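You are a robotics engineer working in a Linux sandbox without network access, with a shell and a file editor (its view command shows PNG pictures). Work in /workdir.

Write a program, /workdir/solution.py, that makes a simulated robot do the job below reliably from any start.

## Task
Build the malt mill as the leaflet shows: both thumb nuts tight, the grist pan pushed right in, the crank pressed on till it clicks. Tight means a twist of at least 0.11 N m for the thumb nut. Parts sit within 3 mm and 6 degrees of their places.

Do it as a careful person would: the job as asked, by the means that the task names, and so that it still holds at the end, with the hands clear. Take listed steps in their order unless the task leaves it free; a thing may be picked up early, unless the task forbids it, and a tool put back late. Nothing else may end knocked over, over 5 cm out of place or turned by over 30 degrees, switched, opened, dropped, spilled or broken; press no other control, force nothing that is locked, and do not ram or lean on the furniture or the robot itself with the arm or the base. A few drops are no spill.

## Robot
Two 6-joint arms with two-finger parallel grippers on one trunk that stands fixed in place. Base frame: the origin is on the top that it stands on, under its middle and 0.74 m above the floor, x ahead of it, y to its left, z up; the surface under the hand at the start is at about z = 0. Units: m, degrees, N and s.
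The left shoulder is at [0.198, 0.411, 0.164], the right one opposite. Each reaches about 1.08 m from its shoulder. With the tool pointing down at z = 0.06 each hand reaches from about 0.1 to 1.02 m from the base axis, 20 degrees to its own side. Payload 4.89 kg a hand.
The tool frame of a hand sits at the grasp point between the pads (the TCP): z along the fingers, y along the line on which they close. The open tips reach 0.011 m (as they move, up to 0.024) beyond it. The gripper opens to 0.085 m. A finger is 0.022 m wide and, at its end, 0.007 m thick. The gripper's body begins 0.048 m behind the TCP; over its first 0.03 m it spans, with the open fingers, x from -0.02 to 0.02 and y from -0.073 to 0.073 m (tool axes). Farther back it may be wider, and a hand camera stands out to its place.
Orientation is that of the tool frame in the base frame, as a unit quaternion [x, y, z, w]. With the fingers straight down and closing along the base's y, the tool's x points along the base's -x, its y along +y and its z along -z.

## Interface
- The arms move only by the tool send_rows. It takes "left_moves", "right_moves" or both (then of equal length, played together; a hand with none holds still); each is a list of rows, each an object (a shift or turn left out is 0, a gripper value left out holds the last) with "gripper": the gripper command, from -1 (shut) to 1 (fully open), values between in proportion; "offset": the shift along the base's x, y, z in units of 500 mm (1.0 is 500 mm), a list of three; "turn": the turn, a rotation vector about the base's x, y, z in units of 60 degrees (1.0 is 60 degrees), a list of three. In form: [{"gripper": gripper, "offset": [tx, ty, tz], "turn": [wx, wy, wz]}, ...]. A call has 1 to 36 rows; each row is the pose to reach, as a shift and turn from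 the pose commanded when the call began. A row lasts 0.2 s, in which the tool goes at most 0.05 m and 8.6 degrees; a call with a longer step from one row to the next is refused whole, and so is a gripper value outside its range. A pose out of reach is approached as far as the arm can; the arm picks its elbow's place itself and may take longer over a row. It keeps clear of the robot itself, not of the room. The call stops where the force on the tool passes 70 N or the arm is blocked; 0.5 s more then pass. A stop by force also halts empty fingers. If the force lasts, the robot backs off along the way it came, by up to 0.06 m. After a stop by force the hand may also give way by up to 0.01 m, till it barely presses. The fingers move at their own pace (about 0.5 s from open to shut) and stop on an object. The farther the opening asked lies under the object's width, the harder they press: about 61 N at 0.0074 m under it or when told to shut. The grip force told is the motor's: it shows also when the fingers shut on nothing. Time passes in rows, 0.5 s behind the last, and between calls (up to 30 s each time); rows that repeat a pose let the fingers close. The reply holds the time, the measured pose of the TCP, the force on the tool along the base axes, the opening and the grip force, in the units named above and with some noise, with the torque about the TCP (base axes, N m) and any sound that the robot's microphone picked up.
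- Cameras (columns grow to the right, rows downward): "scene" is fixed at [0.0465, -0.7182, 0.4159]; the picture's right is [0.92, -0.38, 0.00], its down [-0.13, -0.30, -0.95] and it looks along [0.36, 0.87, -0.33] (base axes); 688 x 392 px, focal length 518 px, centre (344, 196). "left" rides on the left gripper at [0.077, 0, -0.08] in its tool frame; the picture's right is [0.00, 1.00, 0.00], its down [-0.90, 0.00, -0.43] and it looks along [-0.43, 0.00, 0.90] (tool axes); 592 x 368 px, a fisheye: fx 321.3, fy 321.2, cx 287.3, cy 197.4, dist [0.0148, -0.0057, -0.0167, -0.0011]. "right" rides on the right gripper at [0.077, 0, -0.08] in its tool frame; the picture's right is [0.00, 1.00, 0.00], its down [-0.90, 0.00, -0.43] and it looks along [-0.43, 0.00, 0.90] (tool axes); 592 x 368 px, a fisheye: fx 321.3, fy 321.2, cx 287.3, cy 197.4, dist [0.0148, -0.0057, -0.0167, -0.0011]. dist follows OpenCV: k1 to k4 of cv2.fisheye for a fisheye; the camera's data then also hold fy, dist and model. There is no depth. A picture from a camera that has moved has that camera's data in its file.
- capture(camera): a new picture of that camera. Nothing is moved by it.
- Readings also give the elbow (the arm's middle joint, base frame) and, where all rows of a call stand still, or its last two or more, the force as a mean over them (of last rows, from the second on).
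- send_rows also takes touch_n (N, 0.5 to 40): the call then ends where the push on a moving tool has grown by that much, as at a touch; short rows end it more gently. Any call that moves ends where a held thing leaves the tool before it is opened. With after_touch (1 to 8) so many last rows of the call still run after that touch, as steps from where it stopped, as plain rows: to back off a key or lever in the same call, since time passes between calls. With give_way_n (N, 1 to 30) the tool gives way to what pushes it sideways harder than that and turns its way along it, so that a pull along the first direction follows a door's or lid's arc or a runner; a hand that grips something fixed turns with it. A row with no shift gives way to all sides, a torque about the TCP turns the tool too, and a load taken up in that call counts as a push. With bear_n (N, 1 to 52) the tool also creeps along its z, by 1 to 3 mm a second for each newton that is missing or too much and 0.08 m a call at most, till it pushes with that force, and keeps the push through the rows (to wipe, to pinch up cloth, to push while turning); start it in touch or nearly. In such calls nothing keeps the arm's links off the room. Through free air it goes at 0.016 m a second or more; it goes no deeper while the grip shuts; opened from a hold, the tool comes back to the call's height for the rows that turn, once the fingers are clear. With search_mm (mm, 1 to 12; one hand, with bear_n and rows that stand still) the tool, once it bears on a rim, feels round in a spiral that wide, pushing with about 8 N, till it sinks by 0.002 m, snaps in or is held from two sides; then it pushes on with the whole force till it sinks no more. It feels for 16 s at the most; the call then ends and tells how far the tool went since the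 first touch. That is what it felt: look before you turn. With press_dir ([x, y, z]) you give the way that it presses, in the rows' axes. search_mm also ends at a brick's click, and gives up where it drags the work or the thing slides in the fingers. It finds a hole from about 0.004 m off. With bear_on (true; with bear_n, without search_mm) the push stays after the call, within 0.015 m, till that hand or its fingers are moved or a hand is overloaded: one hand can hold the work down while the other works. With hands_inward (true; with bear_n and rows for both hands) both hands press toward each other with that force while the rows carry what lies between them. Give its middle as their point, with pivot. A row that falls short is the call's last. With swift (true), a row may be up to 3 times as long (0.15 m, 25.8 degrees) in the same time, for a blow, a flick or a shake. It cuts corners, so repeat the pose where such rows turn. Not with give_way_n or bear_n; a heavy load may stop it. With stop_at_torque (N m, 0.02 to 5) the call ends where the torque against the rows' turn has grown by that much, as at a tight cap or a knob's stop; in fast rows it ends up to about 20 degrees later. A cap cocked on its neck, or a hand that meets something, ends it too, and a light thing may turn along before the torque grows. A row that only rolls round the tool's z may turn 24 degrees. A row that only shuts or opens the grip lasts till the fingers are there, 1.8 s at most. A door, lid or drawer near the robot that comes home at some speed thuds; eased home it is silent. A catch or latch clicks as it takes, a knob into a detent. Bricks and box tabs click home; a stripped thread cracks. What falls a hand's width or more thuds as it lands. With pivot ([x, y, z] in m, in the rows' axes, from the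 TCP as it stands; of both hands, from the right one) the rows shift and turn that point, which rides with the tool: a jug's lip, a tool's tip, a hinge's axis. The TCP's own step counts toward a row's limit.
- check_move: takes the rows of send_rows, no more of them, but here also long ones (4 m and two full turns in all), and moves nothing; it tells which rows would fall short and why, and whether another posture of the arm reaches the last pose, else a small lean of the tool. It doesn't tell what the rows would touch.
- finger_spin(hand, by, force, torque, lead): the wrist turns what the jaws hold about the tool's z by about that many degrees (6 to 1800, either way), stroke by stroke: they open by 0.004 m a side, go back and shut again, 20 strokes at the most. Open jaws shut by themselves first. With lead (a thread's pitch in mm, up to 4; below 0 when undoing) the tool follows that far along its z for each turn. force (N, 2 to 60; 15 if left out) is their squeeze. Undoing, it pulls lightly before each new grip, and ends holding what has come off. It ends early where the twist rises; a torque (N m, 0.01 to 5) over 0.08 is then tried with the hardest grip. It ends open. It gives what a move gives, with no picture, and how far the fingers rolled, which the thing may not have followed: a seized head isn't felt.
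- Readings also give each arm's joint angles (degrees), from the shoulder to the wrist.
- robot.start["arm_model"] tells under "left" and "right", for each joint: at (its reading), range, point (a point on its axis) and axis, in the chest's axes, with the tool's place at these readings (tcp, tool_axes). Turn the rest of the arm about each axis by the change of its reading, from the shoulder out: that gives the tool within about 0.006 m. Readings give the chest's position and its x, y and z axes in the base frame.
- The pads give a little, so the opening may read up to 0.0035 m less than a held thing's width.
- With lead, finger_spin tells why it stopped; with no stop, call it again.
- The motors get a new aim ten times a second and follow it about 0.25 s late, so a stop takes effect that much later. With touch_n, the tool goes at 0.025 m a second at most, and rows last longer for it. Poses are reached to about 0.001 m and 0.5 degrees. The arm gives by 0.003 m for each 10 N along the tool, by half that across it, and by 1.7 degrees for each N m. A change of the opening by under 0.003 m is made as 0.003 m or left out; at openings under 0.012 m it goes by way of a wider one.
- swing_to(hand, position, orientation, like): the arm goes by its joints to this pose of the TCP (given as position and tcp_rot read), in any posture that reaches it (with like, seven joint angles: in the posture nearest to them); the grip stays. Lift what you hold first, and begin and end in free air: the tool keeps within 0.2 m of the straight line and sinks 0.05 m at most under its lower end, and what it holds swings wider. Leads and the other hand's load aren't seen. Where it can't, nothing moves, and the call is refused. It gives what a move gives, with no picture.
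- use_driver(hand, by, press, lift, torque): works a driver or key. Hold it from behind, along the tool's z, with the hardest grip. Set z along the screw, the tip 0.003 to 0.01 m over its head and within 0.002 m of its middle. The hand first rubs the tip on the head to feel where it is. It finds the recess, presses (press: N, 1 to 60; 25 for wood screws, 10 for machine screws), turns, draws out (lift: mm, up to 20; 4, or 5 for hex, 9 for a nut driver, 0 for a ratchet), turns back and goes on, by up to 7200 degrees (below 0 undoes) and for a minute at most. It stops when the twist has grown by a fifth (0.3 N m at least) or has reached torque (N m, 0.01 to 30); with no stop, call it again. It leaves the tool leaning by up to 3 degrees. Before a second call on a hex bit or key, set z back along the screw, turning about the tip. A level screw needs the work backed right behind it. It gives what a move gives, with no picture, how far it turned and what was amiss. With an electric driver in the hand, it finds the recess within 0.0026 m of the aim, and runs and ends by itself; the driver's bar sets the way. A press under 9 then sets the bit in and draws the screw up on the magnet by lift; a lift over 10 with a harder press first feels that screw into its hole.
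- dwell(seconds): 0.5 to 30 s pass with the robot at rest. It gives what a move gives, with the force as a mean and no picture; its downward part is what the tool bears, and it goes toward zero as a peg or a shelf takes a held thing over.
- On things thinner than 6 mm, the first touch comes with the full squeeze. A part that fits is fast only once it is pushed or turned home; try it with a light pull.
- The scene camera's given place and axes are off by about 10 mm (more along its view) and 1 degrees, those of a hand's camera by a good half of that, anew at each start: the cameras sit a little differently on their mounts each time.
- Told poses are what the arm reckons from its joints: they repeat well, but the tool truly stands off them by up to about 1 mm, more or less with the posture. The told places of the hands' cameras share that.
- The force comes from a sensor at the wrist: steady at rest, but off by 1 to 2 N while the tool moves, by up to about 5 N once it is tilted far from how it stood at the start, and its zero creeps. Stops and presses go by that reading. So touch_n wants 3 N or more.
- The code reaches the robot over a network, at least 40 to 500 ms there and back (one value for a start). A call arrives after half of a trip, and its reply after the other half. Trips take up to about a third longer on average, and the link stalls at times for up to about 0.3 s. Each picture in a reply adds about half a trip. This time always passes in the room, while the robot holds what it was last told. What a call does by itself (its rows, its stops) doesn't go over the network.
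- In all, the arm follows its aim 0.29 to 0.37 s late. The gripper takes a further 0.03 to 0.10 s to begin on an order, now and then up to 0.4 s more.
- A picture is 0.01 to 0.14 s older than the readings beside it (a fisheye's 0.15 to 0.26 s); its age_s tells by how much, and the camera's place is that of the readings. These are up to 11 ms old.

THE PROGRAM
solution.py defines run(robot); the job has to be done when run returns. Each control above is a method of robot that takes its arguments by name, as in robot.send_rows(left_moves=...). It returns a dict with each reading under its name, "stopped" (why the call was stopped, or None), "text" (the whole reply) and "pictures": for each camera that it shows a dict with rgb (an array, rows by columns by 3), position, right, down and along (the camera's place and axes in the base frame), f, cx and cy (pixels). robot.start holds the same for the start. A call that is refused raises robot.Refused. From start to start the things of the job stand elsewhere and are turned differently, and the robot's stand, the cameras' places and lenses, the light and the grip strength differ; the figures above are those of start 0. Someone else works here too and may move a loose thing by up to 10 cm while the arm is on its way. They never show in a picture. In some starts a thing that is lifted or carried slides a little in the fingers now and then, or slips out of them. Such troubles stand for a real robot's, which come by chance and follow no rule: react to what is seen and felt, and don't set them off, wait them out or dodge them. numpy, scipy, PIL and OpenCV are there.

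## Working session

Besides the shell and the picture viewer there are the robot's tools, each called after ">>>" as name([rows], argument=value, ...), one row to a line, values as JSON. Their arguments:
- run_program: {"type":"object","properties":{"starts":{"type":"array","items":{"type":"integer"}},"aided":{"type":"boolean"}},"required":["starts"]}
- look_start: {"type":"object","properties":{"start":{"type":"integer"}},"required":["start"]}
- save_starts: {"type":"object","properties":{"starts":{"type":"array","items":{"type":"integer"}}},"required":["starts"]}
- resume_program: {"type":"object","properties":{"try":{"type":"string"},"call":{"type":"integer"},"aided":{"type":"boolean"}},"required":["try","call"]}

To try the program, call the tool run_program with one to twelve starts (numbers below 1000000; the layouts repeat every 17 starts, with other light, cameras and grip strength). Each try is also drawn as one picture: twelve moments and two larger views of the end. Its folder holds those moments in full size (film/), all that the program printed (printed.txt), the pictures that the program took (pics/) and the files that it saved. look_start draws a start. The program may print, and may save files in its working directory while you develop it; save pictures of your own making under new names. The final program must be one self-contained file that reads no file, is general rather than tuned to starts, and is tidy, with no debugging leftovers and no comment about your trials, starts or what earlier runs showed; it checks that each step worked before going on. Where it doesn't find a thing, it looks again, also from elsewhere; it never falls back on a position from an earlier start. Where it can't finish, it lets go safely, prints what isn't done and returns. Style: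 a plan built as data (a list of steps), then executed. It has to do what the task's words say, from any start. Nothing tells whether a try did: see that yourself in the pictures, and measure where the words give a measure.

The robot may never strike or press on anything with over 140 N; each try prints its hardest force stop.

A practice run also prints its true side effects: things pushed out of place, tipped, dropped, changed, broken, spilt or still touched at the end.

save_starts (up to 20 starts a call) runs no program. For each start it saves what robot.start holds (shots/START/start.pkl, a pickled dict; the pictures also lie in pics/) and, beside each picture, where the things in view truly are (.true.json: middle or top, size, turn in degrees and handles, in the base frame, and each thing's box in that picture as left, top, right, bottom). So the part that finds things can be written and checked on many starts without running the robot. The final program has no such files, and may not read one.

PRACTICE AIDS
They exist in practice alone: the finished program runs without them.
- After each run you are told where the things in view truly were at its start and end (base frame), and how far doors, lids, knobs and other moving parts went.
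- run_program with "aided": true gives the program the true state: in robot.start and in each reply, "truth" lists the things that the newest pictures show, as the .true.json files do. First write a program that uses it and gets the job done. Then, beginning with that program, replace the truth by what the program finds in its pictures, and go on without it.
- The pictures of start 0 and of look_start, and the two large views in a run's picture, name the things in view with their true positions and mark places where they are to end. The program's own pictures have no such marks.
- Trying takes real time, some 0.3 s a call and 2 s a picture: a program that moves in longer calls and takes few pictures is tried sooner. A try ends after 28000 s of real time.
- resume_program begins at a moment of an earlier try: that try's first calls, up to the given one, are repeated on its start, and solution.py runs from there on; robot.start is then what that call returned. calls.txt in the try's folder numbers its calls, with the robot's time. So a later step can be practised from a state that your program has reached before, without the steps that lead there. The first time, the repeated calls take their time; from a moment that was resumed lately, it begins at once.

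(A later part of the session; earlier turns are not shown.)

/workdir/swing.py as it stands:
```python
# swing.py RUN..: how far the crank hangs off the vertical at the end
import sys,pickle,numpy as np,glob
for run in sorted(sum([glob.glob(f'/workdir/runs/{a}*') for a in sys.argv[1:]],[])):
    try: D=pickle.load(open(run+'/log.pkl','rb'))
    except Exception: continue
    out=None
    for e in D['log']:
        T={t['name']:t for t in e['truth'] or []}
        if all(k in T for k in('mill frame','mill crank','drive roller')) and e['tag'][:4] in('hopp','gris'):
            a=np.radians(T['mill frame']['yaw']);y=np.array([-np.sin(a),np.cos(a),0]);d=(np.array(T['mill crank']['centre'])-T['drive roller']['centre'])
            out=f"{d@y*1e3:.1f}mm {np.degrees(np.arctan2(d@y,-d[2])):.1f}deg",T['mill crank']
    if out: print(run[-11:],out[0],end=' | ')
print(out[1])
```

```bash
cd /workdir && cat src/d_vision.py | sed -n 1,340p
```

```text
# ---------------------------------------------------------------- seeing

BLURS, DIRECTIONS = (2.0, 0.8), 8
TONE_SPREAD = np.array([0.15, 0.025, 0.035])
PLATE_MIDDLE, PLATE_HALF = np.array([0.06, 0.42]), np.array([0.101, 0.096])


def off_plate(points):
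    """How far points lie beside the nearer of the arms' foot plates; below zero on it."""
    return (abs(np.stack([points[..., 0], abs(points[..., 1])], -1) - PLATE_MIDDLE) - PLATE_HALF).max(-1)


class View:
    """A picture of a hand camera. Its mount holds the camera's calibration, shared by all its views."""

    def __init__(self, picture, mount):
        self.image = cv2.GaussianBlur(np.asarray(picture["rgb"], np.float32), (0, 0), 0.6)
        self.told = shift(picture["position"])
        axes = np.c_[picture["right"], picture["down"], picture["along"]]
        self.told[:3, :3] = Rotation.from_matrix(axes).as_matrix()
        self.focal = np.array([picture["f"], picture.get("fy", picture["f"])])
        self.centre = np.array([picture["cx"], picture["cy"]])
        self.dist = picture.get("dist", np.zeros(4))
        self.mount = mount
        self.blockers = []
        self.robot_depth = np.full(self.image.shape[:2], np.inf, np.float32)

    @property
    def pose(self):
        return self.told @ self.mount.error

    def project(self, points):
        p = apply(inv(self.pose), points)
        r = np.hypot(p[..., 0], p[..., 1]) + 1e-12
        angle = np.arctan2(r, p[..., 2])
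        square, k = np.minimum(angle * angle, 1.7), self.dist
        bent = angle * (1 + square * (k[0] + square * (k[1] + square * (k[2] + square * k[3]))))
        return p[..., :2] * (bent / r)[..., None] * self.focal + self.centre

    @property
    def eye(self):
        return self.pose[:3, 3]

    @property
    def tool(self):
        return self.told @ inv(self.mount.told)

    def cover(self, spheres):
        """Notes where parts of the robot, given as spheres, stand in the picture."""
        sight = spheres[:, :3] - self.eye
        distance = np.linalg.norm(sight, axis=1)
        angle = np.arange(12)[:, None] * np.pi / 6
        for k in np.argsort(-distance):
            if sight[k] @ self.pose[:3, 2] > 0.2 * distance[k] and distance[k] > 1.3 * spheres[k, 3]:
                a = unit(np.cross(sight[k], self.pose[:3, 0]))
                b = unit(np.cross(sight[k], a))
                rim = self.project(spheres[k, :3] + 1.1 * spheres[k, 3] * (np.cos(angle) * a + np.sin(angle) * b))
                cv2.fillConvexPoly(self.robot_depth, rim.round().astype(np.int32), float(distance[k]))

    def shows(self, points):
        height, width = self.image.shape[:2]
        u, v = np.moveaxis(self.project(points), -1, 0)
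        depth = self.robot_depth[np.clip(v, 0, height - 1).astype(int), np.clip(u, 0, width - 1).astype(int)]
        return ((u > 4) & (u < width - 5) & (v > 4) & (v < height - 5)
                & (np.hypot(u - self.centre[0], v - self.centre[1]) < self.focal[0])
                & (np.linalg.norm(points - self.eye, axis=-1) < depth))

    @cached_property
    def ridges(self):
        """Maps (blur x direction x rows x columns, 0 to 255) of how clearly an edge of that direction passes."""
        gx, gy = (cv2.Scharr(self.image, -1, *order, scale=1 / 32) for order in ((1, 0), (0, 1)))
        xx, xy, yy = (cv2.GaussianBlur((a * b).sum(2), (0, 0), 0.6) for a, b in ((gx, gx), (gx, gy), (gy, gy)))
        level = np.linalg.norm(self.image, axis=2) + 60
        maps = np.zeros((len(BLURS), DIRECTIONS, *level.shape), np.uint8)
        for k in range(DIRECTIONS):
            c, s = np.cos(k * np.pi / DIRECTIONS), np.sin(k * np.pi / DIRECTIONS)
            across = np.maximum(c * c * xx + 2 * c * s * xy + s * s * yy, 0)
            contrast = (np.maximum(np.sqrt(across) - np.sqrt(np.maximum(xx + yy - across, 0)), 0) / level) ** 2
            ridge = (contrast / (cv2.dilate(contrast.astype(np.float32), np.ones((3, 3))) + 0.03 ** 2)).astype(np.float32)
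            for b, blur in enumerate(BLURS):
                wide = cv2.GaussianBlur(ridge, (0, 0), blur) * (0.8 + 0.3 * blur)
                maps[b, k] = np.minimum(255, 255 * wide)
        return maps

    def tones(self):
        """Brightness and two colour differences of each pixel, in units of their spread on a plain surface."""
        red, green, blue = np.moveaxis(np.log(self.image + 12), -1, 0)
        return np.dstack([(red + green + blue) / 3, red - green, green - blue]) / TONE_SPREAD

    def backdrops(self):
        """For the table and for the arms' foot plates: the pixels that should show it, and those that may."""
        height, width = self.image.shape[:2]
        pixels = (np.dstack(np.meshgrid(np.arange(width), np.arange(height))) - self.centre) / self.focal
        angle = np.linalg.norm(pixels, axis=2) + 1e-9
        sight = np.dstack([pixels * (np.sin(angle) / angle)[..., None], np.cos(angle)]) @ self.pose[:3, :3].T
        ground = self.eye[:2] + sight[..., :2] * (self.eye[2] / np.maximum(-sight[..., 2:], 1e-3))
        beside, free = off_plate(ground), np.isinf(self.robot_depth) & (angle < 1)
        return {"table": (free & (beside > 0.01) & (abs(ground - [0.3, 0]) < [0.3, 0.6]).all(2), free),
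                "plate": (free & (beside < -0.01), beside < 0.012)}

    @cached_property
    def oddness(self):
        """How unlike its backdrop each pixel looks, from 0 to 1."""
        tones = self.tones()
        u, v = np.meshgrid(np.linspace(-1, 1, tones.shape[1]), np.linspace(-1, 1, tones.shape[0]))
        terms = np.dstack([np.ones_like(u), u, v, u * u, u * v, v * v])
        distance = np.full(u.shape, 1e4)
        for name, (sure, possible) in self.backdrops().items():
            if name not in self.mount.backdrops:
                continue
            off = tones - self.mount.backdrops[name]
            sample, basis = off[::3, ::3][sure[::3, ::3]], terms[::3, ::3][sure[::3, ::3]]
            shading = np.zeros((6, 3))
            for spread in ((3, 1.5, 1.5), 1, 1, 1, 1):
                weight = 1 / (1 + (((sample - basis @ shading) / spread) ** 2).sum(1, keepdims=True) / 2) ** 3
                shading = np.linalg.solve(basis.T @ (basis * weight) + np.diag([2, 20, 20, 20, 20, 20]),
                                          basis.T @ (sample * weight))
            grain = sample - basis @ shading
            grain = grain[(grain ** 2).sum(1) < 6]
            spread = (grain.T @ grain + 10 * np.eye(3)) / (len(grain) + 10) + np.diag([0.4, 0.32, 0.29]) ** 2
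            off -= terms @ shading
            unlike = ((off @ np.linalg.inv(spread)) * off).sum(2)
            distance = np.where(possible, np.minimum(distance, unlike), distance)
        return (distance ** 2 / (distance ** 2 + 22 ** 2)).astype(np.float32)

    def unhidden(self, bodies):
        """1 for the pixels that show neither the robot nor one of the bodies, else 0."""
        hidden = np.isfinite(self.robot_depth).astype(np.uint8)
        for body in [blocker for blocker, _ in self.blockers] + list(bodies):
            for points in body.shape.outlines:
                points = body.world(points)
                ahead = unit(points - self.eye) @ self.pose[:3, 2] > 0.1
                if ahead.sum() > 2:
                    cv2.fillConvexPoly(hidden, cv2.convexHull(self.project(points[ahead]).round().astype(np.int32)), 1)
        return 1 - cv2.dilate(hidden, np.ones((5, 5))).astype(np.float32)

    def colours(self, pixels):
        pixels = pixels.astype(np.float32)
        return cv2.remap(self.image, pixels[..., 0], pixels[..., 1], cv2.INTER_CUBIC,
                         borderMode=cv2.BORDER_REPLICATE)


@dataclass
class Mount:
    """A hand camera's told place on the tool, how it truly sits against that, the tones of its backdrops,
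    and how clearly it shows edges, against a good camera in good light."""
    told: np.ndarray
    error: np.ndarray = field(default_factory=lambda: np.eye(4))
    backdrops: dict = field(default_factory=dict)
    clarity: float = 1.0

    def learn_backdrops(self, views):
        for name in ("table", "plate"):
            sample = np.vstack([view.tones()[view.backdrops()[name][0]][::7] for view in views])
            if len(sample) > 50:
                sample = sample[::len(sample) // 1500 + 1]
                self.backdrops[name] = sample[(cdist(sample, sample) < 1.5).sum(1).argmax()]


class Outline:
    """The points on a body's edges that a view should show, and how they move in its picture."""

    def __init__(self, body, view, others=(), most=None):
        eye = view.eye
        index = body.shape.seen_from(body.local(eye), most)
        points = body.world(body.shape.points[index])
        keep = view.shows(points)
        for other, margin in itertools.chain(view.blockers, ((other, 0.2 * MM) for other in others)):
            keep[keep] = ~other.hides(points[keep], eye, margin)
        self.view, self.index, self.points = view, index[keep], points[keep]
        self.pixels = view.project(self.points)
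        self.slope = (view.project(self.points[:, None] + 1e-5 * np.eye(3)) - self.pixels[:, None]) / 1e-5
        along = np.einsum("ikj,ik->ij", self.slope, body.shape.along[self.index] @ body.pose[:3, :3].T)
        density = np.linalg.norm(self.slope, axis=(1, 2)) / np.sqrt(2)
        self.weight = body.shape.weight[self.index] * np.minimum(1, np.linalg.norm(along, axis=1) / density)
        self.along = unit(along)
        self.across = self.along[:, ::-1] * [1, -1]
        self.direction = (np.arctan2(*self.across.T[::-1]) * DIRECTIONS / np.pi).round().astype(int) % DIRECTIONS
        self.origin = body.pose[:3, 3]

    def flow(self, twists):
        """Pixel motions (points x twists x 2) for twists of the body, see play()."""
        motion = (twists[:, :3] + np.cross(twists[:, 3:6], self.points[:, None])
                  + twists[:, 6:] * (self.points - self.origin)[:, None])
        return motion @ self.slope

    def score(self, moves, blur):
        """How much edge lies under the points after each set of moves (sets x points x 2)."""
        maps = self.view.ridges[blur]
        u, v = np.moveaxis(self.pixels + 0.5 + moves, -1, 0).astype(np.int32)
        return maps[self.direction, v.clip(0, maps.shape[1] - 1), u.clip(0, maps.shape[2] - 1)] @ self.weight / 255

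    def nearest(self, reach):
        """For each point, how far across it the likeliest edge lies (pixels) and how clear that is."""
        if not len(self.index):
            return np.zeros(0), np.zeros(0)
        steps = np.arange(-np.ceil(reach) - 1.5, np.ceil(reach) + 1.51, 0.5)
        line = self.pixels[:, None] + self.across[:, None] * steps[:, None]
        a, b, c = (self.view.colours(line + side * self.along[:, None]) for side in (-1.0, 0.0, 1.0))
        mean = (a + b + c) / 3
        rise = np.linalg.norm(mean[:, 2:] - mean[:, :-2], axis=2)
        askew = np.linalg.norm(a - c, axis=2)[:, 2:-2] / 2
        contrast = np.maximum(0, rise[:, 1:-1] - askew) / (np.linalg.norm(mean[:, 2:-2], axis=2) + 60)
        offsets = steps[2:-2]
        peak = (rise[:, 1:-1] >= rise[:, :-2]) & (rise[:, 1:-1] > rise[:, 2:]) & (abs(offsets) <= reach + 0.3)
        clear = peak * contrast ** 2 / (contrast ** 2 + 0.04 ** 2)
        best = (clear * np.exp(-(offsets / reach) ** 2)).argmax(1)
        row = np.arange(len(best))
        a, b, c = (rise[row, best + k] for k in range(3))
        fine = np.clip(0.5 * (a - c) / np.minimum(a - 2 * b + c, -1e-6), -0.5, 0.5)
        return offsets[best] + fine * 0.5, clear[row, best]


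def trust(offset, clear, reach):
    return clear / (1 + (offset / (0.4 * reach)) ** 2) ** 2


def play(frame, shifts=(0, 0, 0), turns=(0, 0, 0), growth=0.0):
    """Twists (velocity at the base's origin, spin, growth) that span how far a body may lie off its pose:
    shifts (mm) along and turns (degrees) about the axes of a frame."""
    axes = frame[:3, :3].T
    spins = axes * np.radians(turns)[:, None]
    twists = np.r_[np.c_[axes * np.array(shifts)[:, None] * MM, np.zeros((3, 4))],
                   np.c_[np.cross(frame[:3, 3], spins), spins, np.zeros(3)], [[0, 0, 0, 0, 0, 0, growth]]]
    return twists[twists.any(1)]


def flat_play(body, shifts, degrees):
    return play(shift(body.middle), (shifts, shifts, 0), (0, 0, degrees))


def twisted(body, twist):
    middle = body.middle
    pose = shift(middle + twist[:3] + np.cross(twist[3:6], middle)) @ turn(twist[3:6], np.degrees(1)) @ shift(-middle)
    return replace(body, pose=pose @ body.pose, scale=body.scale * (1 + twist[6]))


def search(body, views, twists, others=(), count=1500):
    """The pose within the play at which most of the body's edges lie on edges in the views."""
    outlines = [outline for outline in (Outline(body, view, others, 500) for view in views) if len(outline.index) > 5]
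    if not outlines:
        return body
    flows = [outline.flow(twists) for outline in outlines]
    pixel = 1 / np.maximum(1, np.sqrt(np.concatenate([(flow ** 2).sum(2) for flow in flows]).mean(0)))
    random = np.random.default_rng(0)
    tries = random.uniform(-1, 1, (count, len(twists)))
    for blur, jitter, size in ((0, 1.2, 600), (0, 0.8, 600), (1, 0.5, 300), (1, 0.25, 150), (1, 0, 0)):
        scores = sum(outline.score(np.tensordot(tries, flow, (1, 1)), blur) for outline, flow in zip(outlines, flows))
        best = tries[np.argsort(-scores * (1 - 0.02 * (tries ** 2).mean(1)))[:max(1, size // 10)]]
        tries = np.r_[best, np.repeat(best, 9, 0) + random.normal(0, jitter, (9 * len(best), len(twists))) * pixel]
        tries = tries.clip(-1.1, 1.1)
    return twisted(body, best[0] @ twists)


def refine(body, views, twists, others=(), reaches=(2.5, 2, 1.5, 1.5)):
    """The pose nearby at which the body's edges lie best on those in the views."""
    gone = np.zeros(len(twists))
    for reach in reaches:
        normal, push = np.eye(len(twists)), -gone
        for view in views:
            outline = Outline(body, view, others)
            offset, clear = outline.nearest(reach)
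            weight = trust(offset, clear, reach) * outline.weight
            effect = np.einsum("ikj,ij->ik", outline.flow(twists), outline.across)
            normal, push = normal + effect.T @ (effect * weight[:, None]), push + effect.T @ (weight * offset)
        step = np.linalg.solve(normal, push)
        body, gone = twisted(body, step @ twists), gone + step
    return body


def tally(body, views, others=()):
    """How many of the body's edge points the views bear out, and how many they should show."""
    outlines = [Outline(body, view, others) for view in views]
    return (sum(trust(*outline.nearest(2), 2) @ outline.weight / outline.view.mount.clarity for outline in outlines),
            sum(outline.weight.sum() for outline in outlines))


def support(body, views, others=()):
    """The share (0 to 1) of the body's edges that the views bear out."""
    found, total = tally(body, views, others)
    return found / (total + 10)


def fill(body, views):
    """How much the least striking pieces of the body stand out from the backdrop, from 0 to 1.
    The nuts are as dark as the foot plates, so nothing can be told of them there."""
    if body.kind == "thumb nut" and off_plate(body.middle) < 0.02:
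        return 0.5
    pieces = []
    for core in body.shape.cores:
        points, values = body.world(core), []
        for view in views:
            u, v = view.project(points[view.shows(points)]).round().astype(int).T
            values += list(view.oddness[v, u])
        pieces.append(np.mean(values) if values else 1.0)
    return sorted(pieces)[len(pieces) // 5]


def fit(body, views, twists, others=()):
    return refine(search(body, views, twists, others), views, twists, others)


def fit_in_fingers(body, view):
    """The best fit of the ways in which a body's weight can slide and swing it between the pads."""
    pads, across = view.tool, view.tool[:3, 1]
    down = unit(across * across[2] - Z)
    pads[:3, :3] = np.c_[np.cross(across, down), across, down]
    twists = play(pads, (1.5, 0.3, 6), (0.3, 12, 0.3))
    return max(fit(body, [view], twists), refine(body, [view], twists), key=lambda option: support(option, [view]))


def calibrate(body, views):
    """Fits the pose and scale of an upright body, and with them the mount of the camera that took the views."""
    mount = views[0].mount
    rough = play(shift(body.middle), (12, 12, 0), (0, 0, 3), 0.06)
    guides = [fit(search(body, [view], rough, count=6000), [view], play(shift(body.middle), (2, 2, 5), (1.5, 1.5, 1.5)))
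              for view in views]
    marks = [view.project(guide.world(body.shape.points)) for view, guide in zip(views, guides)]
    sureness = [support(guide, [view]) ** 2 for view, guide in zip(views, guides)]
    for step, reach in enumerate((30, 10, 5, 3, 2.5, 2, 1.5, 1.5, 1.5)):
        twists = play(shift(body.middle), (10, 10, 10), (0, 0, 3), 0.03)
        normal, push = np.eye(11), np.zeros(11)
        for view, mark, sure in zip(views, marks, sureness):
            outline = Outline(body, view)
            if step < 4:
                offset, clear = ((mark[outline.index] - outline.pixels) * outline.across).sum(1), sure
            else:
                offset, clear = outline.nearest(reach)
            weight = trust(offset, clear, reach) * outline.weight
            flow = np.concatenate([outline.flow(twists), -outline.flow(play(view.pose, (5, 5, 5), (1, 1, 1)))], 1)
            effect = np.einsum("ikj,ij->ik", flow, outline.across)
            normal, push = normal + effect.T @ (effect * weight[:, None]), push + effect.T @ (weight * offset)
        change = np.linalg.solve(normal, push)
        body = twisted(body, change[:5] @ twists)
        mount.error = mount.error @ nudge(np.eye(4), np.r_[5 * MM * change[5:8], np.radians(change[8:11])])
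    return body
```

```bash
cd /workdir && cat src/c_parts.py && cat off.py && cat dev.sh build.sh && python verdict.py 046; python swing.py 046
```

```text
# ---------------------------------------------------------------- the mill's parts

def frame_shape():
    cheek = [box((46.8, 68), (-48.4, 48.4), (17.5, 79)), box((46.8, 49.4), (-48.4, 48.4), (79, 86.1)),
             box((65.5, 68), (-48.4, 48.4), (79, 86.1)), box((49.4, 65.5), (-5.1, 5.1), (79, 89.2)),
             *mirrored([box((49.4, 65.5), (25.1, 48.4), (79, 89.2))], 1),
             lathe(2, [(89.2, 2.8), (126.7, 2.8), (128.4, 2)], (57.4, 0), 16)]
    rail = [box((-46.8, 46.8), (30.2, 42.7), (71.1, 82.3)), box((-46.8, 46.8), (37.1, 42.7), (82.3, 88.8))]
    base = [box((-77.5, 77.5), (-72.6, 72.6), (2.4, 17.5)), box((-46.4, 46.4), (54.8, 64), (17.5, 36.4))]
    return Shape(base + mirrored(cheek, 0) + mirrored(rail, 1), step=3.5)


def bearing_shape():
    prong = prism(0, [(5.35, 11.5), (9.7, 11.5), (9.7, 33), (7.6, 33), (5.35, 28.4)], (-7.7, 7.7))
    return Shape([box((-7.7, 7.7), (-9.7, 9.7), (0, 11.5))] + mirrored([prong], 1), step=1.5)


def roller_shape(*more):
    return Shape([lathe(0, [(-43.7, 14.6), (43.7, 14.6)]), lathe(0, [(-48.2, 6.8), (48.2, 6.8)], sides=16),
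                  lathe(0, [(-66.8, 4), (66.8, 4)], sides=16), *more], step=2.5)


def bar_shape():
    return Shape([box((-7.8, 7.8), (-27, 27), (10.8, 20.1))] + mirrored([box((-7.8, 7.8), (10.5, 19.7), (0, 10.8))], 1),
                 [(circle(2, 20.1, 3.65, sides=12), Z), (circle(2, 10.8, 3.65, sides=12), -Z)], step=2.0)


def nut_shape():
    return Shape([lathe(2, [(4.4, 10.4), (16.4, 10.4)]), lathe(2, [(0, 6.6), (4.4, 6.6)], sides=16)],
                 [(circle(2, 16.4, 3, sides=12), Z), (circle(2, 0, 3, sides=12), -Z)], step=1.5)


def crank_shape():
    return Shape([lathe(0, [(0, 10.7), (20.2, 10.7)]), box((14.6, 19.7), (-6.3, 6.3), (-73.6, 0)),
                  lathe(0, [(19.7, 7.2), (23.8, 10.3), (68.1, 10.3), (72.6, 7.6)], (0, -66.1))], step=2.5)


def hopper_shape():
    side = prism(0, [(-35.3, 29.4), (35.3, 29.4), (64.1, 101.8), (-64.1, 101.8)], (42, 44.8))
    slope = prism(0, [(8, 31.9), (11.6, 31.9), (64.1, 101.8), (60.5, 101.8)], (-42, 42))
    return Shape(mirrored([side], 0) + mirrored([slope, box((-42, 42), (32.6, 35.3), (0, 32.8))], 1), step=4.0)


def pan_shape():
    wall = (0, 40.9)
    corner = prism(2, [(43.5, 48), (41.1, 48), (38, 50.8), (38, 53.2), (42, 51.8)], wall)
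    return Shape([box((-41.1, 41.1), (-50.8, 50.8), (0, 2)), box((-7.5, 7.5), (-75.6, -53.2), (15.8, 31.8))]
                 + mirrored([box((41.1, 43.5), (-48, 48), wall)], 0)
                 + mirrored([box((-38, 38), (50.8, 53.2), wall)], 1) + mirrored([corner], 0, 1), step=4.0)


def leaflet_shape():
    return Shape([prism(0, [(0, 0), (157, 273), (159, 272), (2, 0)], (-215, 215))], step=6.0)


def mast_shape():
    return Shape([lathe(2, [(-15, 54), (85, 54)], sides=12), box((-105, 74), (-31, 31), (85, 108)),
                  np.vstack([circle(2, 100, 28, (-5, 0), 8), circle(2, 1200, 34, (-215, 0), 8)])], step=50)


SHAFT_END = lathe(0, [(66.8, 4), (93, 4)], sides=16)
SHAPES = {"frame": frame_shape(), "bearing": bearing_shape(), "idle roller": roller_shape(),
          "drive roller": roller_shape(SHAFT_END), "keeper bar": bar_shape(), "thumb nut": nut_shape(),
          "crank": crank_shape(), "hopper": hopper_shape(), "pan": pan_shape(), "leaflet": leaflet_shape()}

COUNTS = {"hopper": 1, "pan": 1, "crank": 1, "drive roller": 1, "idle roller": 1, "keeper bar": 2, "bearing": 4, "thumb nut": 2}
CRADLE = Shape([box((-39, 39), (-54, 54), (-20.5, -9.5))], step=20)


@dataclass(frozen=True)
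class Rest:
    """A way for a part to lie: turned about its x and y, on a support of that height (mm). It looks the same
    again after a turn by the period, and takes so many flips to stand as it is mounted. It is rare if the part
    has a support of its own elsewhere."""
    kind: str
    about_x: float = 0
    about_y: float = 0
    period: float = 360
    flips: int = 0
    support: float = 0
    rare: bool = False

    def body(self, place, yaw, scale):
        shape, lying = SHAPES[self.kind], turn(X, self.about_x) @ turn(Y, self.about_y)
        height = (self.support * MM - apply(lying, shape.corners)[:, 2].min()) * scale
        middle = apply(lying, shape.middle) * scale
        return Body(shape, shift(place) @ turn(Z, yaw) @ shift(-middle[0], -middle[1], height) @ lying, scale, self.kind)


RESTS = [Rest("frame"), Rest("leaflet"),
         Rest("bearing", period=180), Rest("bearing", 90, flips=1), Rest("bearing", 0, 90, flips=1),
         Rest("bearing", 180, period=180, flips=2),
         Rest("idle roller", period=180, rare=True), Rest("idle roller", period=180, support=6),
         Rest("drive roller", rare=True), Rest("drive roller", support=6),
         Rest("keeper bar", period=180), Rest("keeper bar", 0, 90, flips=1), Rest("keeper bar", 180, period=180, flips=2),
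         Rest("thumb nut", period=1), Rest("thumb nut", 90, flips=1), Rest("thumb nut", 180, period=1, flips=2),
         Rest("crank", 90), Rest("crank", -90), Rest("crank", 0, -77, flips=1), Rest("crank", 0, 127, flips=1),
         Rest("hopper", period=180), Rest("hopper", 0, 90, flips=1), Rest("hopper", 74.2, flips=1),
         Rest("hopper", 180, period=180, flips=2),
         Rest("pan"), Rest("pan", 0, 90, flips=1), Rest("pan", 0, -90, flips=1), Rest("pan", -90, flips=1),
         Rest("pan", 180, flips=2)]
# offline helpers: exec the sources, load logs, draw overlays
import sys,pickle,time,glob,json
for f in sorted(glob.glob('/workdir/src/*.py')): exec(compile(open(f).read(),f,'exec'))
exec(open('/workdir/dev_log.py').read())
sys.path.insert(0,'/workdir')
from tools import wr,tile
def load(path,which=None):
    if not path.endswith('.pkl'): path=f'/workdir/runs/{path}/log.pkl'
    D=pickle.load(open(path,'rb'))
    class R: start=D['start']
    bench=Bench();rig=Rig(R,bench);V=[]
    for i,e in enumerate(D['log']):
        if which is not None and i not in which: V.append(None);continue
        pic=dict(e['pic'])
        if 'png' in pic: pic['rgb']=cv2.imdecode(np.frombuffer(pic['png'],np.uint8),1)
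        if 'job' in e: restore(bench,rig,e['job'])
        rig.state.update(e['state']);rig.call=lambda c,**k:dict(pictures={e['cam']:pic})
        v=rig.capture(e['cam']);v.tag=e['tag'];v.hand=e['cam'];v.e=e;v.read=rig.tool(e['cam']);V.append(v)
    if 'end' in D: restore(bench,rig,D['end'])
    for h,m in D.get('mounts',{}).items(): rig.mounts[h].error=m
    return D,rig,V
def all_truth(D,upto=None):
    T={}
    for tr in [D['start'].get('truth') or []]+[e['truth'] or [] for e in D['log'][:upto]]:
        for t in tr:
            T[(t['name'],tuple(np.round(np.array(t['centre'][:2])/.004)))]=t
    return list(T.values())
def overlay(view,bodies,z=3,pad=12,reach=1.5,raw=False,others=()):
    E=[Outline(b,view,[o for o in bodies if o is not b]+list(others)) for b in bodies]
    px=np.vstack([e.pixels for e in E])
    if not len(px): return np.zeros((10,10,3),np.uint8)
    lo=np.maximum(px.min(0)-pad,0).astype(int); hi=(px.max(0)+pad).astype(int)
    im=view.image[lo[1]:hi[1],lo[0]:hi[0]]
    if z>20: z=z/max(im.shape[:2])
    im=cv2.resize(im,None,fx=z,fy=z,interpolation=cv2.INTER_CUBIC); im=(255*(np.clip(im,0,255)/255)**.75).astype(np.uint8)
    if raw: return im
    for e in E:
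        o,c=e.nearest(reach)
        for p,oo,cc in zip(e.pixels,o,c):
            q=((p-lo+.5)*z-.5)*16
            cv2.circle(im,(int(q[0]),int(q[1])),14,(0,255,0) if cc>.3 and abs(oo)<.7 else (0,80,255),-1,cv2.LINE_AA,4)
    return im
body_of=_body
def at_pic(run,i):
    D=pickle.load(open(f'/workdir/runs/{run}/log.pkl','rb'))
    class R: start=D['start']
    job=Job(R);restore(job.bench,job.rig,D['end']);e=D['log'][i] if isinstance(i,int) else D[i[0]][i[1]]
    restore(job.bench,job.rig,e.get('job',e));job.rig.state.update(e['state']);job.D=D
    return job
def put(rig,hand,q):
    T=rig.arms[hand].tool(q)[0];rig.state[hand+'_joint angles']=np.insert(np.ravel(q),2,0);rig.state[hand+'_position']=T[:3,3];rig.state[hand+'_tcp_rot']=Rotation.from_matrix(T[:3,:3]).as_quat()
def why(rig,hand,q,gap=None,load=None):
    q=np.atleast_2d(q)
    if np.isnan(q).any(): return 'NaN'
    c,r=rig.arm_spheres(hand,q,loaded_hand(rig.gap(hand) if gap is None else gap,load));c,r=c[0,SHOULDER:],r[SHOULDER:]
    o={'self':(rig.off_itself(hand,q,load)[0],0),'table':((c[:,2]-r-rig.bench.table).min(),0),'wall':((rig.bench.off_wall(c)-r).min(),0)}
    for k,b in enumerate(rig.bench.things()+rig.plates): g=b.clearance(c,r);o[f'{b.kind}{k}']=(g.min(),g.argmin()+SHOULDER)
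    return f'q{q[0].round().astype(int).tolist()} '+' '.join(f'{k}:{v[0]*1e3:.0f}@{v[1]}' for k,v in o.items() if v[0]<.025)
#!/bin/bash
# dev.sh ['python lines, e.g. RESUME=("012_start4",5);UNTIL="crank"']
cd /workdir; echo "$1" > /tmp/dev_opts.py; ./build.sh dev_log.py dev_run.py /tmp/dev_opts.py
#!/bin/bash
# usage: build.sh [extra dev files...]   |   build.sh --final
cd /workdir
if [ "$1" = "--final" ]; then cat src/*.py | grep -v '^\s*note(' > solution.py; else cat src/*.py "$@" > solution.py; fi
python3 -m py_compile solution.py
046_start69 13 of 13 crank0[-0.1, 0.6, -0.1]y-1t90 pan0[-0.8, -0.9, -0.1]y1t0
046_start70 13 of 13 crank0[-0.3, -0.8, 0.1]y-4t90 pan0[-0.4, -0.8, -0.4]y0t0
046_start72 13 of 13 crank0[0.6, -0.7, 0.3]y-8t90 pan0[-0.5, -0.1, 0.1]y0t0
046_start77 13 of 13 crank0[-0.1, -1.1, 0.1]y-7t90 pan0[1.1, -0.7, -0.4]y-1t0
046_start88 13 of 13 roller0[-2.4, 0.2, 0.0]y0t90 crank0[-0.6, 0.1, 0.1]y2t90 pan0[-1.2, 0.4, -0.6]y0t0
046_start92 13 of 13 crank0[1.2, -0.2, 0.5]y0t90 pan0[2.7, 0.4, -0.9]y0t0
046_start69 -0.3mm -0.4deg | 046_start70 -0.6mm -1.0deg | 046_start72 -0.6mm -0.9deg | 046_start77 -1.2mm -2.0deg | 046_start88 -0.2mm -0.3deg | 046_start92 -0.9mm -1.6deg | {'name': 'mill crank', 'centre': [0.198, 0.016, 0.053], 'size': [0.085, 0.021, 0.07], 'yaw': 8.0, 'tilt': 90, 'foot_top_z': [0.01, 0.096]}
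```

```bash
cd /workdir && cat verdict.py; python verdict.py 033 035 037 038 040 044 045 | sed -E 's/crank0[^ ]* [^ ]* [^ ]* //' | cut -c1-150; cat nt.sh tr.sh
```

```text
# verdict.py RUN... : last truth of each part in the mill's frame, against its seat
import sys,pickle,numpy as np,glob,re
SEATS={'bronze bearing':[(sx*57.4,sy*15.1,95.7) for sx in(1,-1) for sy in(1,-1)],'idle roller':[(0,15.1,94.5)],'drive roller':[(13,-15.1,94.5)],
'keeper bar':[(57.4,0,111.4),(-57.4,0,111.4)],'thumb nut':[(57.4,0,129.6),(-57.4,0,129.6)],'mill crank':[(114.8,-15.1,61.6)],'malt hopper':[(0,0,133.2)],'grist pan':[(0,-10.2,38.2)]}
for run in sorted(sum([glob.glob(f'/workdir/runs/{a}*') for a in sys.argv[1:]],[])):
    try: D=pickle.load(open(run+'/log.pkl','rb'))
    except Exception as e: print(run,e);continue
    res={}
    for e in D['log']:
        T=e['truth'] or [];F=[t for t in T if t['name']=='mill frame']
        if not F: continue
        F=F[0];s=F['size'][0]/.1553;a=np.radians(F['yaw']);R=np.array([[np.cos(a),-np.sin(a),0],[np.sin(a),np.cos(a),0],[0,0,1]]);o=np.r_[F['centre'][:2],F['foot_top_z'][0]]
        for t in T:
            if t['name'] in SEATS:
                p=(np.array(t['centre'])-o)@R*1e3;S=np.array(SEATS[t['name']])*s;k=np.linalg.norm(S-p,axis=1).argmin()
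                if np.linalg.norm(S[k]-p)<(14 if 'bear' in t['name'] else 70): res[t['name'],k]=((p-S[k]).round(1),round((t['yaw']-F['yaw']+45)%90-45) if 'nut' not in t['name'] else 0,t['tilt'])
    bad=[f"{n.split()[-1]}{k}{v[0].tolist()}y{v[1]}t{v[2]}" for (n,k),v in res.items() if np.linalg.norm(v[0])>2.2 or abs(v[1])>3 or 2<v[2]%90<88 or 'pan' in n or 'crank' in n]
    print(run.split('/')[-1],len(res),'of 13',*bad)
033_start10 13 of 13 pan0[-0.7, -0.0, -0.9]y0t0
033_start14 13 of 13 pan0[1.2, -55.7, -0.7]y1t0
033_start2 13 of 13 pan0[1.1, -0.7, -0.4]y0t0
033_start6 13 of 13 pan0[-1.0, -0.6, 0.1]y1t0
033_start8 13 of 13 pan0[1.2, -2.0, -0.8]y-1t0
033_start9 13 of 13 pan0[-0.1, -0.9, -0.4]y0t0
035_start11 13 of 13 pan0[1.6, -0.2, -0.4]y0t0
035_start12 13 of 13 pan0[0.2, 0.0, -0.1]y-1t0
035_start13 13 of 13 pan0[-0.4, -1.0, -0.1]y1t0
035_start15 13 of 13 pan0[-1.0, 0.2, 0.4]y0t0
035_start16 13 of 13 pan0[0.2, -0.6, -1.1]y0t0
035_start5 11 of 13 crank0[-1.3, 0.2, -0.5]y3t90
037_start37 13 of 13 pan0[-0.6, -1.1, -0.6]y1t0
037_start38 13 of 13 roller0[-1.9, -0.8, 0.9]y0t90 pan0[0.1, -0.8, 0.1]y0t0
037_start39 9 of 13
037_start40 13 of 13 pan0[-0.3, -1.1, 0.1]y0t0
037_start41 10 of 13
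037_start42 13 of 13 roller0[-2.2, -0.5, 0.4]y0t90 pan0[0.1, -0.5, -0.8]y0t0
037_start43 13 of 13 pan0[-0.1, 0.0, -0.4]y1t0
037_start44 13 of 13 pan0[-1.5, 0.6, -0.9]y0t0
038_start39 13 of 13 pan0[0.9, -0.2, -1.1]y0t0
038_start41 5 of 13
038_start45 3 of 13
038_start46 11 of 13 crank0[0.4, -0.1, 0.1]y7t90
038_start47 13 of 13 pan0[0.2, -0.2, -0.1]y0t0
038_start48 13 of 13 pan0[0.5, -0.2, -0.7]y0t0
038_start49 13 of 13 hopper0[-2.2, -0.4, 0.3]y2t0 pan0[-1.9, -0.6, 0.4]y0t0
038_start50 13 of 13 pan0[1.2, -0.7, -1.1]y0t0
040_start53 13 of 13 pan0[0.4, -0.7, -0.4]y0t0
040_start56 12 of 13 crank0[-1.4, -0.8, -0.5]y-13t90
040_start57 13 of 13 pan0[-0.5, -1.1, 0.1]y0t0
040_start60 13 of 13 pan0[0.7, -0.9, -0.4]y-1t0
044_start61 13 of 13 pan0[0.1, 0.2, -0.9]y-1t0
044_start62 13 of 13 pan0[-0.3, -1.5, -0.4]y0t0
044_start63 13 of 13 pan0[-0.3, -1.5, -0.1]y1t0
044_start64 13 of 13 pan0[0.2, -0.2, -0.1]y0t0
044_start65 13 of 13 pan0[-0.7, 0.4, -0.7]y0t0
044_start66 13 of 13 pan0[0.3, -0.1, 0.4]y1t0
044_start67 13 of 13 pan0[-1.0, -1.5, -1.1]y1t0
044_start73 13 of 13 pan0[0.9, -0.2, -1.1]y-1t0
045_start68 13 of 13 pan0[-0.1, -0.0, -0.1]y0t0
045_start71 13 of 13 pan0[-1.0, -2.0, -0.6]y0t0
045_start74 13 of 13 pan0[-1.2, -0.6, 0.1]y0t0
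045_start75 13 of 13 pan0[1.8, -0.2, -0.9]y-1t0
045_start76 13 of 13 pan0[0.8, -2.0, -0.8]y-1t0
045_start79 13 of 13 pan0[0.6, -0.3, -0.4]y1t0
045_start82 13 of 13 pan0[0.2, -0.2, -0.7]y0t0
045_start84 13 of 13 pan0[1.3, 0.3, -1.1]y0t0
#!/bin/bash
# nt.sh RUN [from] [to] [width]: notes only
sed -n "/${2:-cp0}/,/${3:-XXXX}/p" runs/$1/trace.txt | grep '#\|SLIP' | grep -v ' candidate ' | sed 's/   # //;s/, /,/g;s/\([0-9]\.[0-9][0-9][0-9]\)[0-9]*/\1/g' | sed 's/^stock.*missing/stock missing/' | cut -c1-${4:-200}
#!/bin/bash
# tr.sh run from-pattern to-pattern
sed -n "/$2/,/${3:-XXXX}/p" runs/$1/trace.txt | sed "s/'left_moves'/L/;s/'right_moves'/R/;s/the force on the tool changed by as much as was asked/TOUCH/;s/; the commanded pose now lies on the row's line, as far along as the tool got//;s/; the commanded pose is now the measured one/ CM/;s/stopped in row/row/;s/ hand)/)/;s/'//g;s/, /,/g;s/head pan,tilt: [^]]*]//" | grep -v " candidate " | cut -c1-${4:-260}
```

```bash
cd /workdir && grep -n "== grist" runs/046_start92/trace.txt | head -5; awk '/== grist pan into/{f=1} f{print} /SETBACK the pan isn/{exit}' runs/046_start92/trace.txt | cut -c1-220 | head -120
```

```text
1316:   # == grist pan into the frame's mouth cp21 call 652 real 1962
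1362:   # == grist pan right in cp22 call 685 real 2026
1401:   # == grist pan right in cp23 call 710 real 2073
1410:   # == grist pan right in cp24 call 716 real 2084
1892:   # == grist pan right in cp25 call 805 real 2370
   # == grist pan into the frame's mouth cp21 call 652 real 1962
653 t2051.8  {'right_moves': 16} [496.5, 222.0, 154.6] F[-0.9, -0.9, -0.3] gap12.8 g0.1
654 capture right [202]
655 t2057.0  {'right_moves': 19} [502.1, 224.6, 155.2] F[-0.7, -0.3, 0.5] gap12.8 g0.0
656 capture right [203]
   # inspected pan [505.73,232.71,-6.7,0.0,0.0,-42.83] moved [0.0,0.031] 0.477 [195.0, 178.0] 0.9940000176429749
   # transfer pan left grist pan into the frame's mouth 1.498 tilt 15.0 15.0 
657 t2064.8  {'right_moves': 30} [419.8, -452.3, 358.4] F[-1.3, -1.2, -0.7] gap12.8 g0.1
658 t2068.6  {'right_moves': 15} [388.3, -655.4, 366.9] F[-0.8, -0.4, 0.3] gap12.8 g0.1
659 t2073.1  {'left_moves': 18} [450.2, 172.8, 134.2] F[-0.2, 0.7, -0.4] gap30.8 g0.1
660 capture left [204]
661 t2076.4  {'left_moves': 5, 'touch_n': 9} [449.5, 171.8, 86.3] F[-0.8, 0.2, 0.2] gap30.8 g0.0
662 capture left [205]
   # seen [-0.11,1.23,0.0,0.0,0.0,0.56] 0.314 0.9940000176429749
663 t2079.9  {'left_moves': 11, 'touch_n': 7} [460.0, 183.0, 36.7] F[-0.9, 0.2, -0.1] gap30.8 g0.1
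664 t2081.1  {'left_moves': 1} [460.0, 183.0, 36.7] F[-1.4, 0.2, 1.0] gap15.2 g33.5
665 capture left [206]
   # held [0.01,-0.5,0.59,0.22,-0.01,0.18] 0.095 gap 15.2 14.466
666 t2083.5  {'left_moves': 5, 'touch_n': 13} [460.0, 182.8, 67.1] F[-1.0, 0.1, -1.4] gap15.2 g34.1
667 t2089.7  {'left_moves': 26} [386.8, 17.1, 152.4] F[-0.4, 0.4, -1.5] gap15.2 g34.0
668 t2092.2  {'left_moves': 9} [391.1, -47.7, 151.6] F[0.1, -0.4, -1.7] gap15.2 g34.2
669 capture left [207]
670 t2096.4  {'left_moves': 7, 'touch_n': 9} [361.9, -46.4, 87.1] F[0.2, -0.8, -1.8] gap15.2 g33.9
671 capture left [208]
   # load [2.02,-0.09,-0.42,0.35,-3.06,0.35] 0.168 0.328 SLID
672 t2098.7  {'left_moves': 5, 'touch_n': 9} [359.7, -47.5, 62.3] F[0.1, -1.0, -1.7] gap15.2 g34.2
673 capture left [209]
   # load [0.12,0.01,-0.06,-0.01,-0.03,0.08] 0.335 0.335 
674 t2100.3  {'left_moves': 2} [359.7, -47.4, 58.2] F[0.9, -0.2, 2.3] gap14.8 g33.9
675 t2103.8  {'left_moves': 21, 'touch_n': 4} [334.1, -54.9, 57.4] F[0.1, -0.9, 1.6] gap14.8 g34.1 {'stopped in row 14 (left hand)': "the force on the tool changed by as much as was asked; the commanded pose now lies on 
   # off [-0.71, -24.42, 3.77]
676 t2106.6  {'left_moves': 10, 'touch_n': 8} [310.6, -59.8, 57.3] F[1.7, -0.8, 4.1] gap14.8 g33.6
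   # off [0.45, -0.44, 3.67]
677 t2107.8  {'left_moves': 3, 'touch_n': 3} [310.4, -59.7, 55.9] F[0.1, -0.6, -1.8] gap15.2 g33.9 {'stopped in row 3 (left hand)': "the force on the tool changed by as much as was asked; the commanded pose now lies on t
678 t2108.8  {'left_moves': 1} [310.3, -59.8, 56.0] F[0.5, -0.6, 2.1] gap15.2 g33.7
679 t2110.9  {'left_moves': 1} [310.2, -59.8, 55.8] F[0.2, -0.5, -1.1] gap20.0 g0.0
680 t2112.9  {'left_moves': 6} [316.7, -58.1, 88.5] F[-0.1, -0.7, -1.4] gap20.0 g0.1
681 capture left [210]
   # seated pan 1 [-0.01,-0.02,0.1,-0.31,0.03,0.15] [1.31,0.62,4.07,2.67,-0.61,-0.41] [0.295, 0.473]
682 t2115.7  {'left_moves': 7} [287.9, -33.7, 135.2] F[1.2, -0.3, -1.8] gap20.0 g0.1
683 capture left [211]
684 t2121.4  {'left_moves': 22} [339.7, -122.2, 133.7] F[-1.3, -3.4, -1.6] gap20.0 g0.1
685 capture left [212]
   # frame [-0.91,0.48,0.14,0.0,0.0,0.14] 0.488
   # seated pan 3 [0.49,0.55,-0.09,0.26,0.29,-0.04] [1.2,1.11,0.54,1.05,-0.11,-0.12] [0.347, 0.36]
   # checked  
   # == grist pan right in cp22 call 685 real 2026
686 t2123.8  {'left_moves': 3} [339.8, -122.3, 133.7] F[-1.6, -3.5, -1.7] gap20.0 g0.1
687 capture left [213]
688 t2128.3  {'left_moves': 16} [302.5, 9.2, 133.3] F[2.3, 0.6, -1.9] gap20.0 g0.2
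689 capture left [214]
   # inspected pan [244.77,-76.82,10.12,0.26,0.29,104.59] moved [0.0,0.049] 0.451 [108.0] 0.9950000047683716
   # transfer pan left grist pan right in 4.418 tilt 30.261 30.0 
690 t2134.5  {'left_moves': 23} [337.4, -39.0, 133.5] F[0.2, -0.8, -1.9] gap30.0 g0.2
691 t2136.5  {'left_moves': 6} [340.5, -51.4, 134.9] F[0.2, -0.9, -1.3] gap30.0 g0.1
692 capture left [215]
693 t2139.4  {'left_moves': 5, 'touch_n': 9} [341.6, -51.8, 94.0] F[0.0, -1.7, -1.6] gap30.0 g0.0
694 capture left [216]
   # seen [-1.44,1.13,-0.01,-0.01,0.01,1.36] 0.319 0.9950000047683716
695 t2142.6  {'left_moves': 9, 'touch_n': 7} [315.4, -57.9, 51.6] F[0.6, -1.5, -0.9] gap30.0 g0.0
696 t2143.8  {'left_moves': 1} [315.4, -57.9, 51.5] F[0.5, -1.0, -0.6] gap15.2 g33.7
697 capture left [217]
   # held [-1.0,0.27,-0.26,-0.04,0.07,0.59] 0.361 gap 15.2 14.466
698 capture left [218]
   # load [0.01,-0.08,-0.04,-0.02,0.02,0.02] 0.459 0.462 
   # frame [0.19,-0.11,-0.05,0.0,0.0,-0.26] 0.449
699 t2145.7  {'left_moves': 1} [317.7, -58.5, 54.9] F[0.2, -2.1, -2.5] gap15.2 g33.9
700 t2151.4  {'left_moves': 25, 'touch_n': 4} [263.8, -72.7, 54.9] F[0.4, -1.5, -2.5] gap15.2 g34.1 {'stopped in row 25 (left hand)': "the force on the tool changed by as much as was asked; the commanded pose now lies on
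   # off [0.11, 0.99, 2.79]
701 t2152.8  {'left_moves': 3, 'touch_n': 3} [264.1, -73.2, 52.6] F[0.1, -1.6, -2.2] gap15.2 g33.8 {'stopped in row 3 (left hand)': "the force on the tool changed by as much as was asked; the commanded pose now lies on t
702 t2154.5  {'left_moves': 4, 'bear_n': 4.671, 'press_dir': [-0.968, -0.249, 0.0]} [262.4, -73.3, 52.8] F[2.7, -1.2, -2.0] gap15.2 g34.0
703 t2155.7  {'left_moves': 1} [261.7, -72.9, 52.2] F[0.5, -1.1, -1.7] gap20.0 g0.1
704 t2157.7  {'left_moves': 6} [279.1, -69.5, 82.8] F[0.1, -1.5, -2.2] gap20.0 g0.1
705 capture left [219]
   # frame [-0.34,1.69,-0.15,0.0,0.0,-0.59] 0.376
   # seated pan 1 [0.0,0.01,0.01,-0.03,0.01,-0.0] [2.47,-2.81,2.58,0.94,-0.06,0.62] [0.104, 0.369]
706 t2166.4  {'left_moves': 36} [306.2, -96.1, 170.5] F[-0.3, -3.0, -1.8] gap20.0 g0.1
707 t2167.8  {'left_moves': 3} [298.0, -90.0, 133.9] F[0.2, -3.0, -1.7] gap20.0 g0.1
708 capture left [220]
709 t2171.5  {'left_moves': 12} [284.7, -41.2, 133.5] F[0.9, -1.3, -2.4] gap20.0 g0.1
710 capture left [221]
   # frame [-0.05,-0.44,0.06,0.0,0.0,0.18] 0.374
   # seated pan 3 [0.14,-0.18,0.06,-0.0,0.15,-0.01] [2.44,-2.17,-1.2,-2.2,-0.18,0.25] [0.153, 0.265]
   # checked ASTRAY 
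   # SETBACK the pan sits off its place
   # == grist pan right in cp23 call 710 real 2073
711 t2173.9  {'left_moves': 3} [286.1, -39.5, 133.1] F[0.9, -1.2, -2.3] gap20.0 g0.1
712 capture left [222]
713 t2177.6  {'left_moves': 12} [299.0, -86.3, 133.7] F[-0.2, -2.6, -2.0] gap20.0 g0.1
714 capture left [223]
715 t2185.5  {'left_moves': 31} [202.2, 9.4, 158.2] F[2.2, 2.5, -1.8] gap20.0 g0.0
716 capture left [224]
   # inspected pan [190.37,-88.64,8.87,-2.2,-0.18,103.56] moved [0.003,0.7] 0.244 [18.0] 0.9959999918937683
   # SETBACK the pan isn't where it was seen
```

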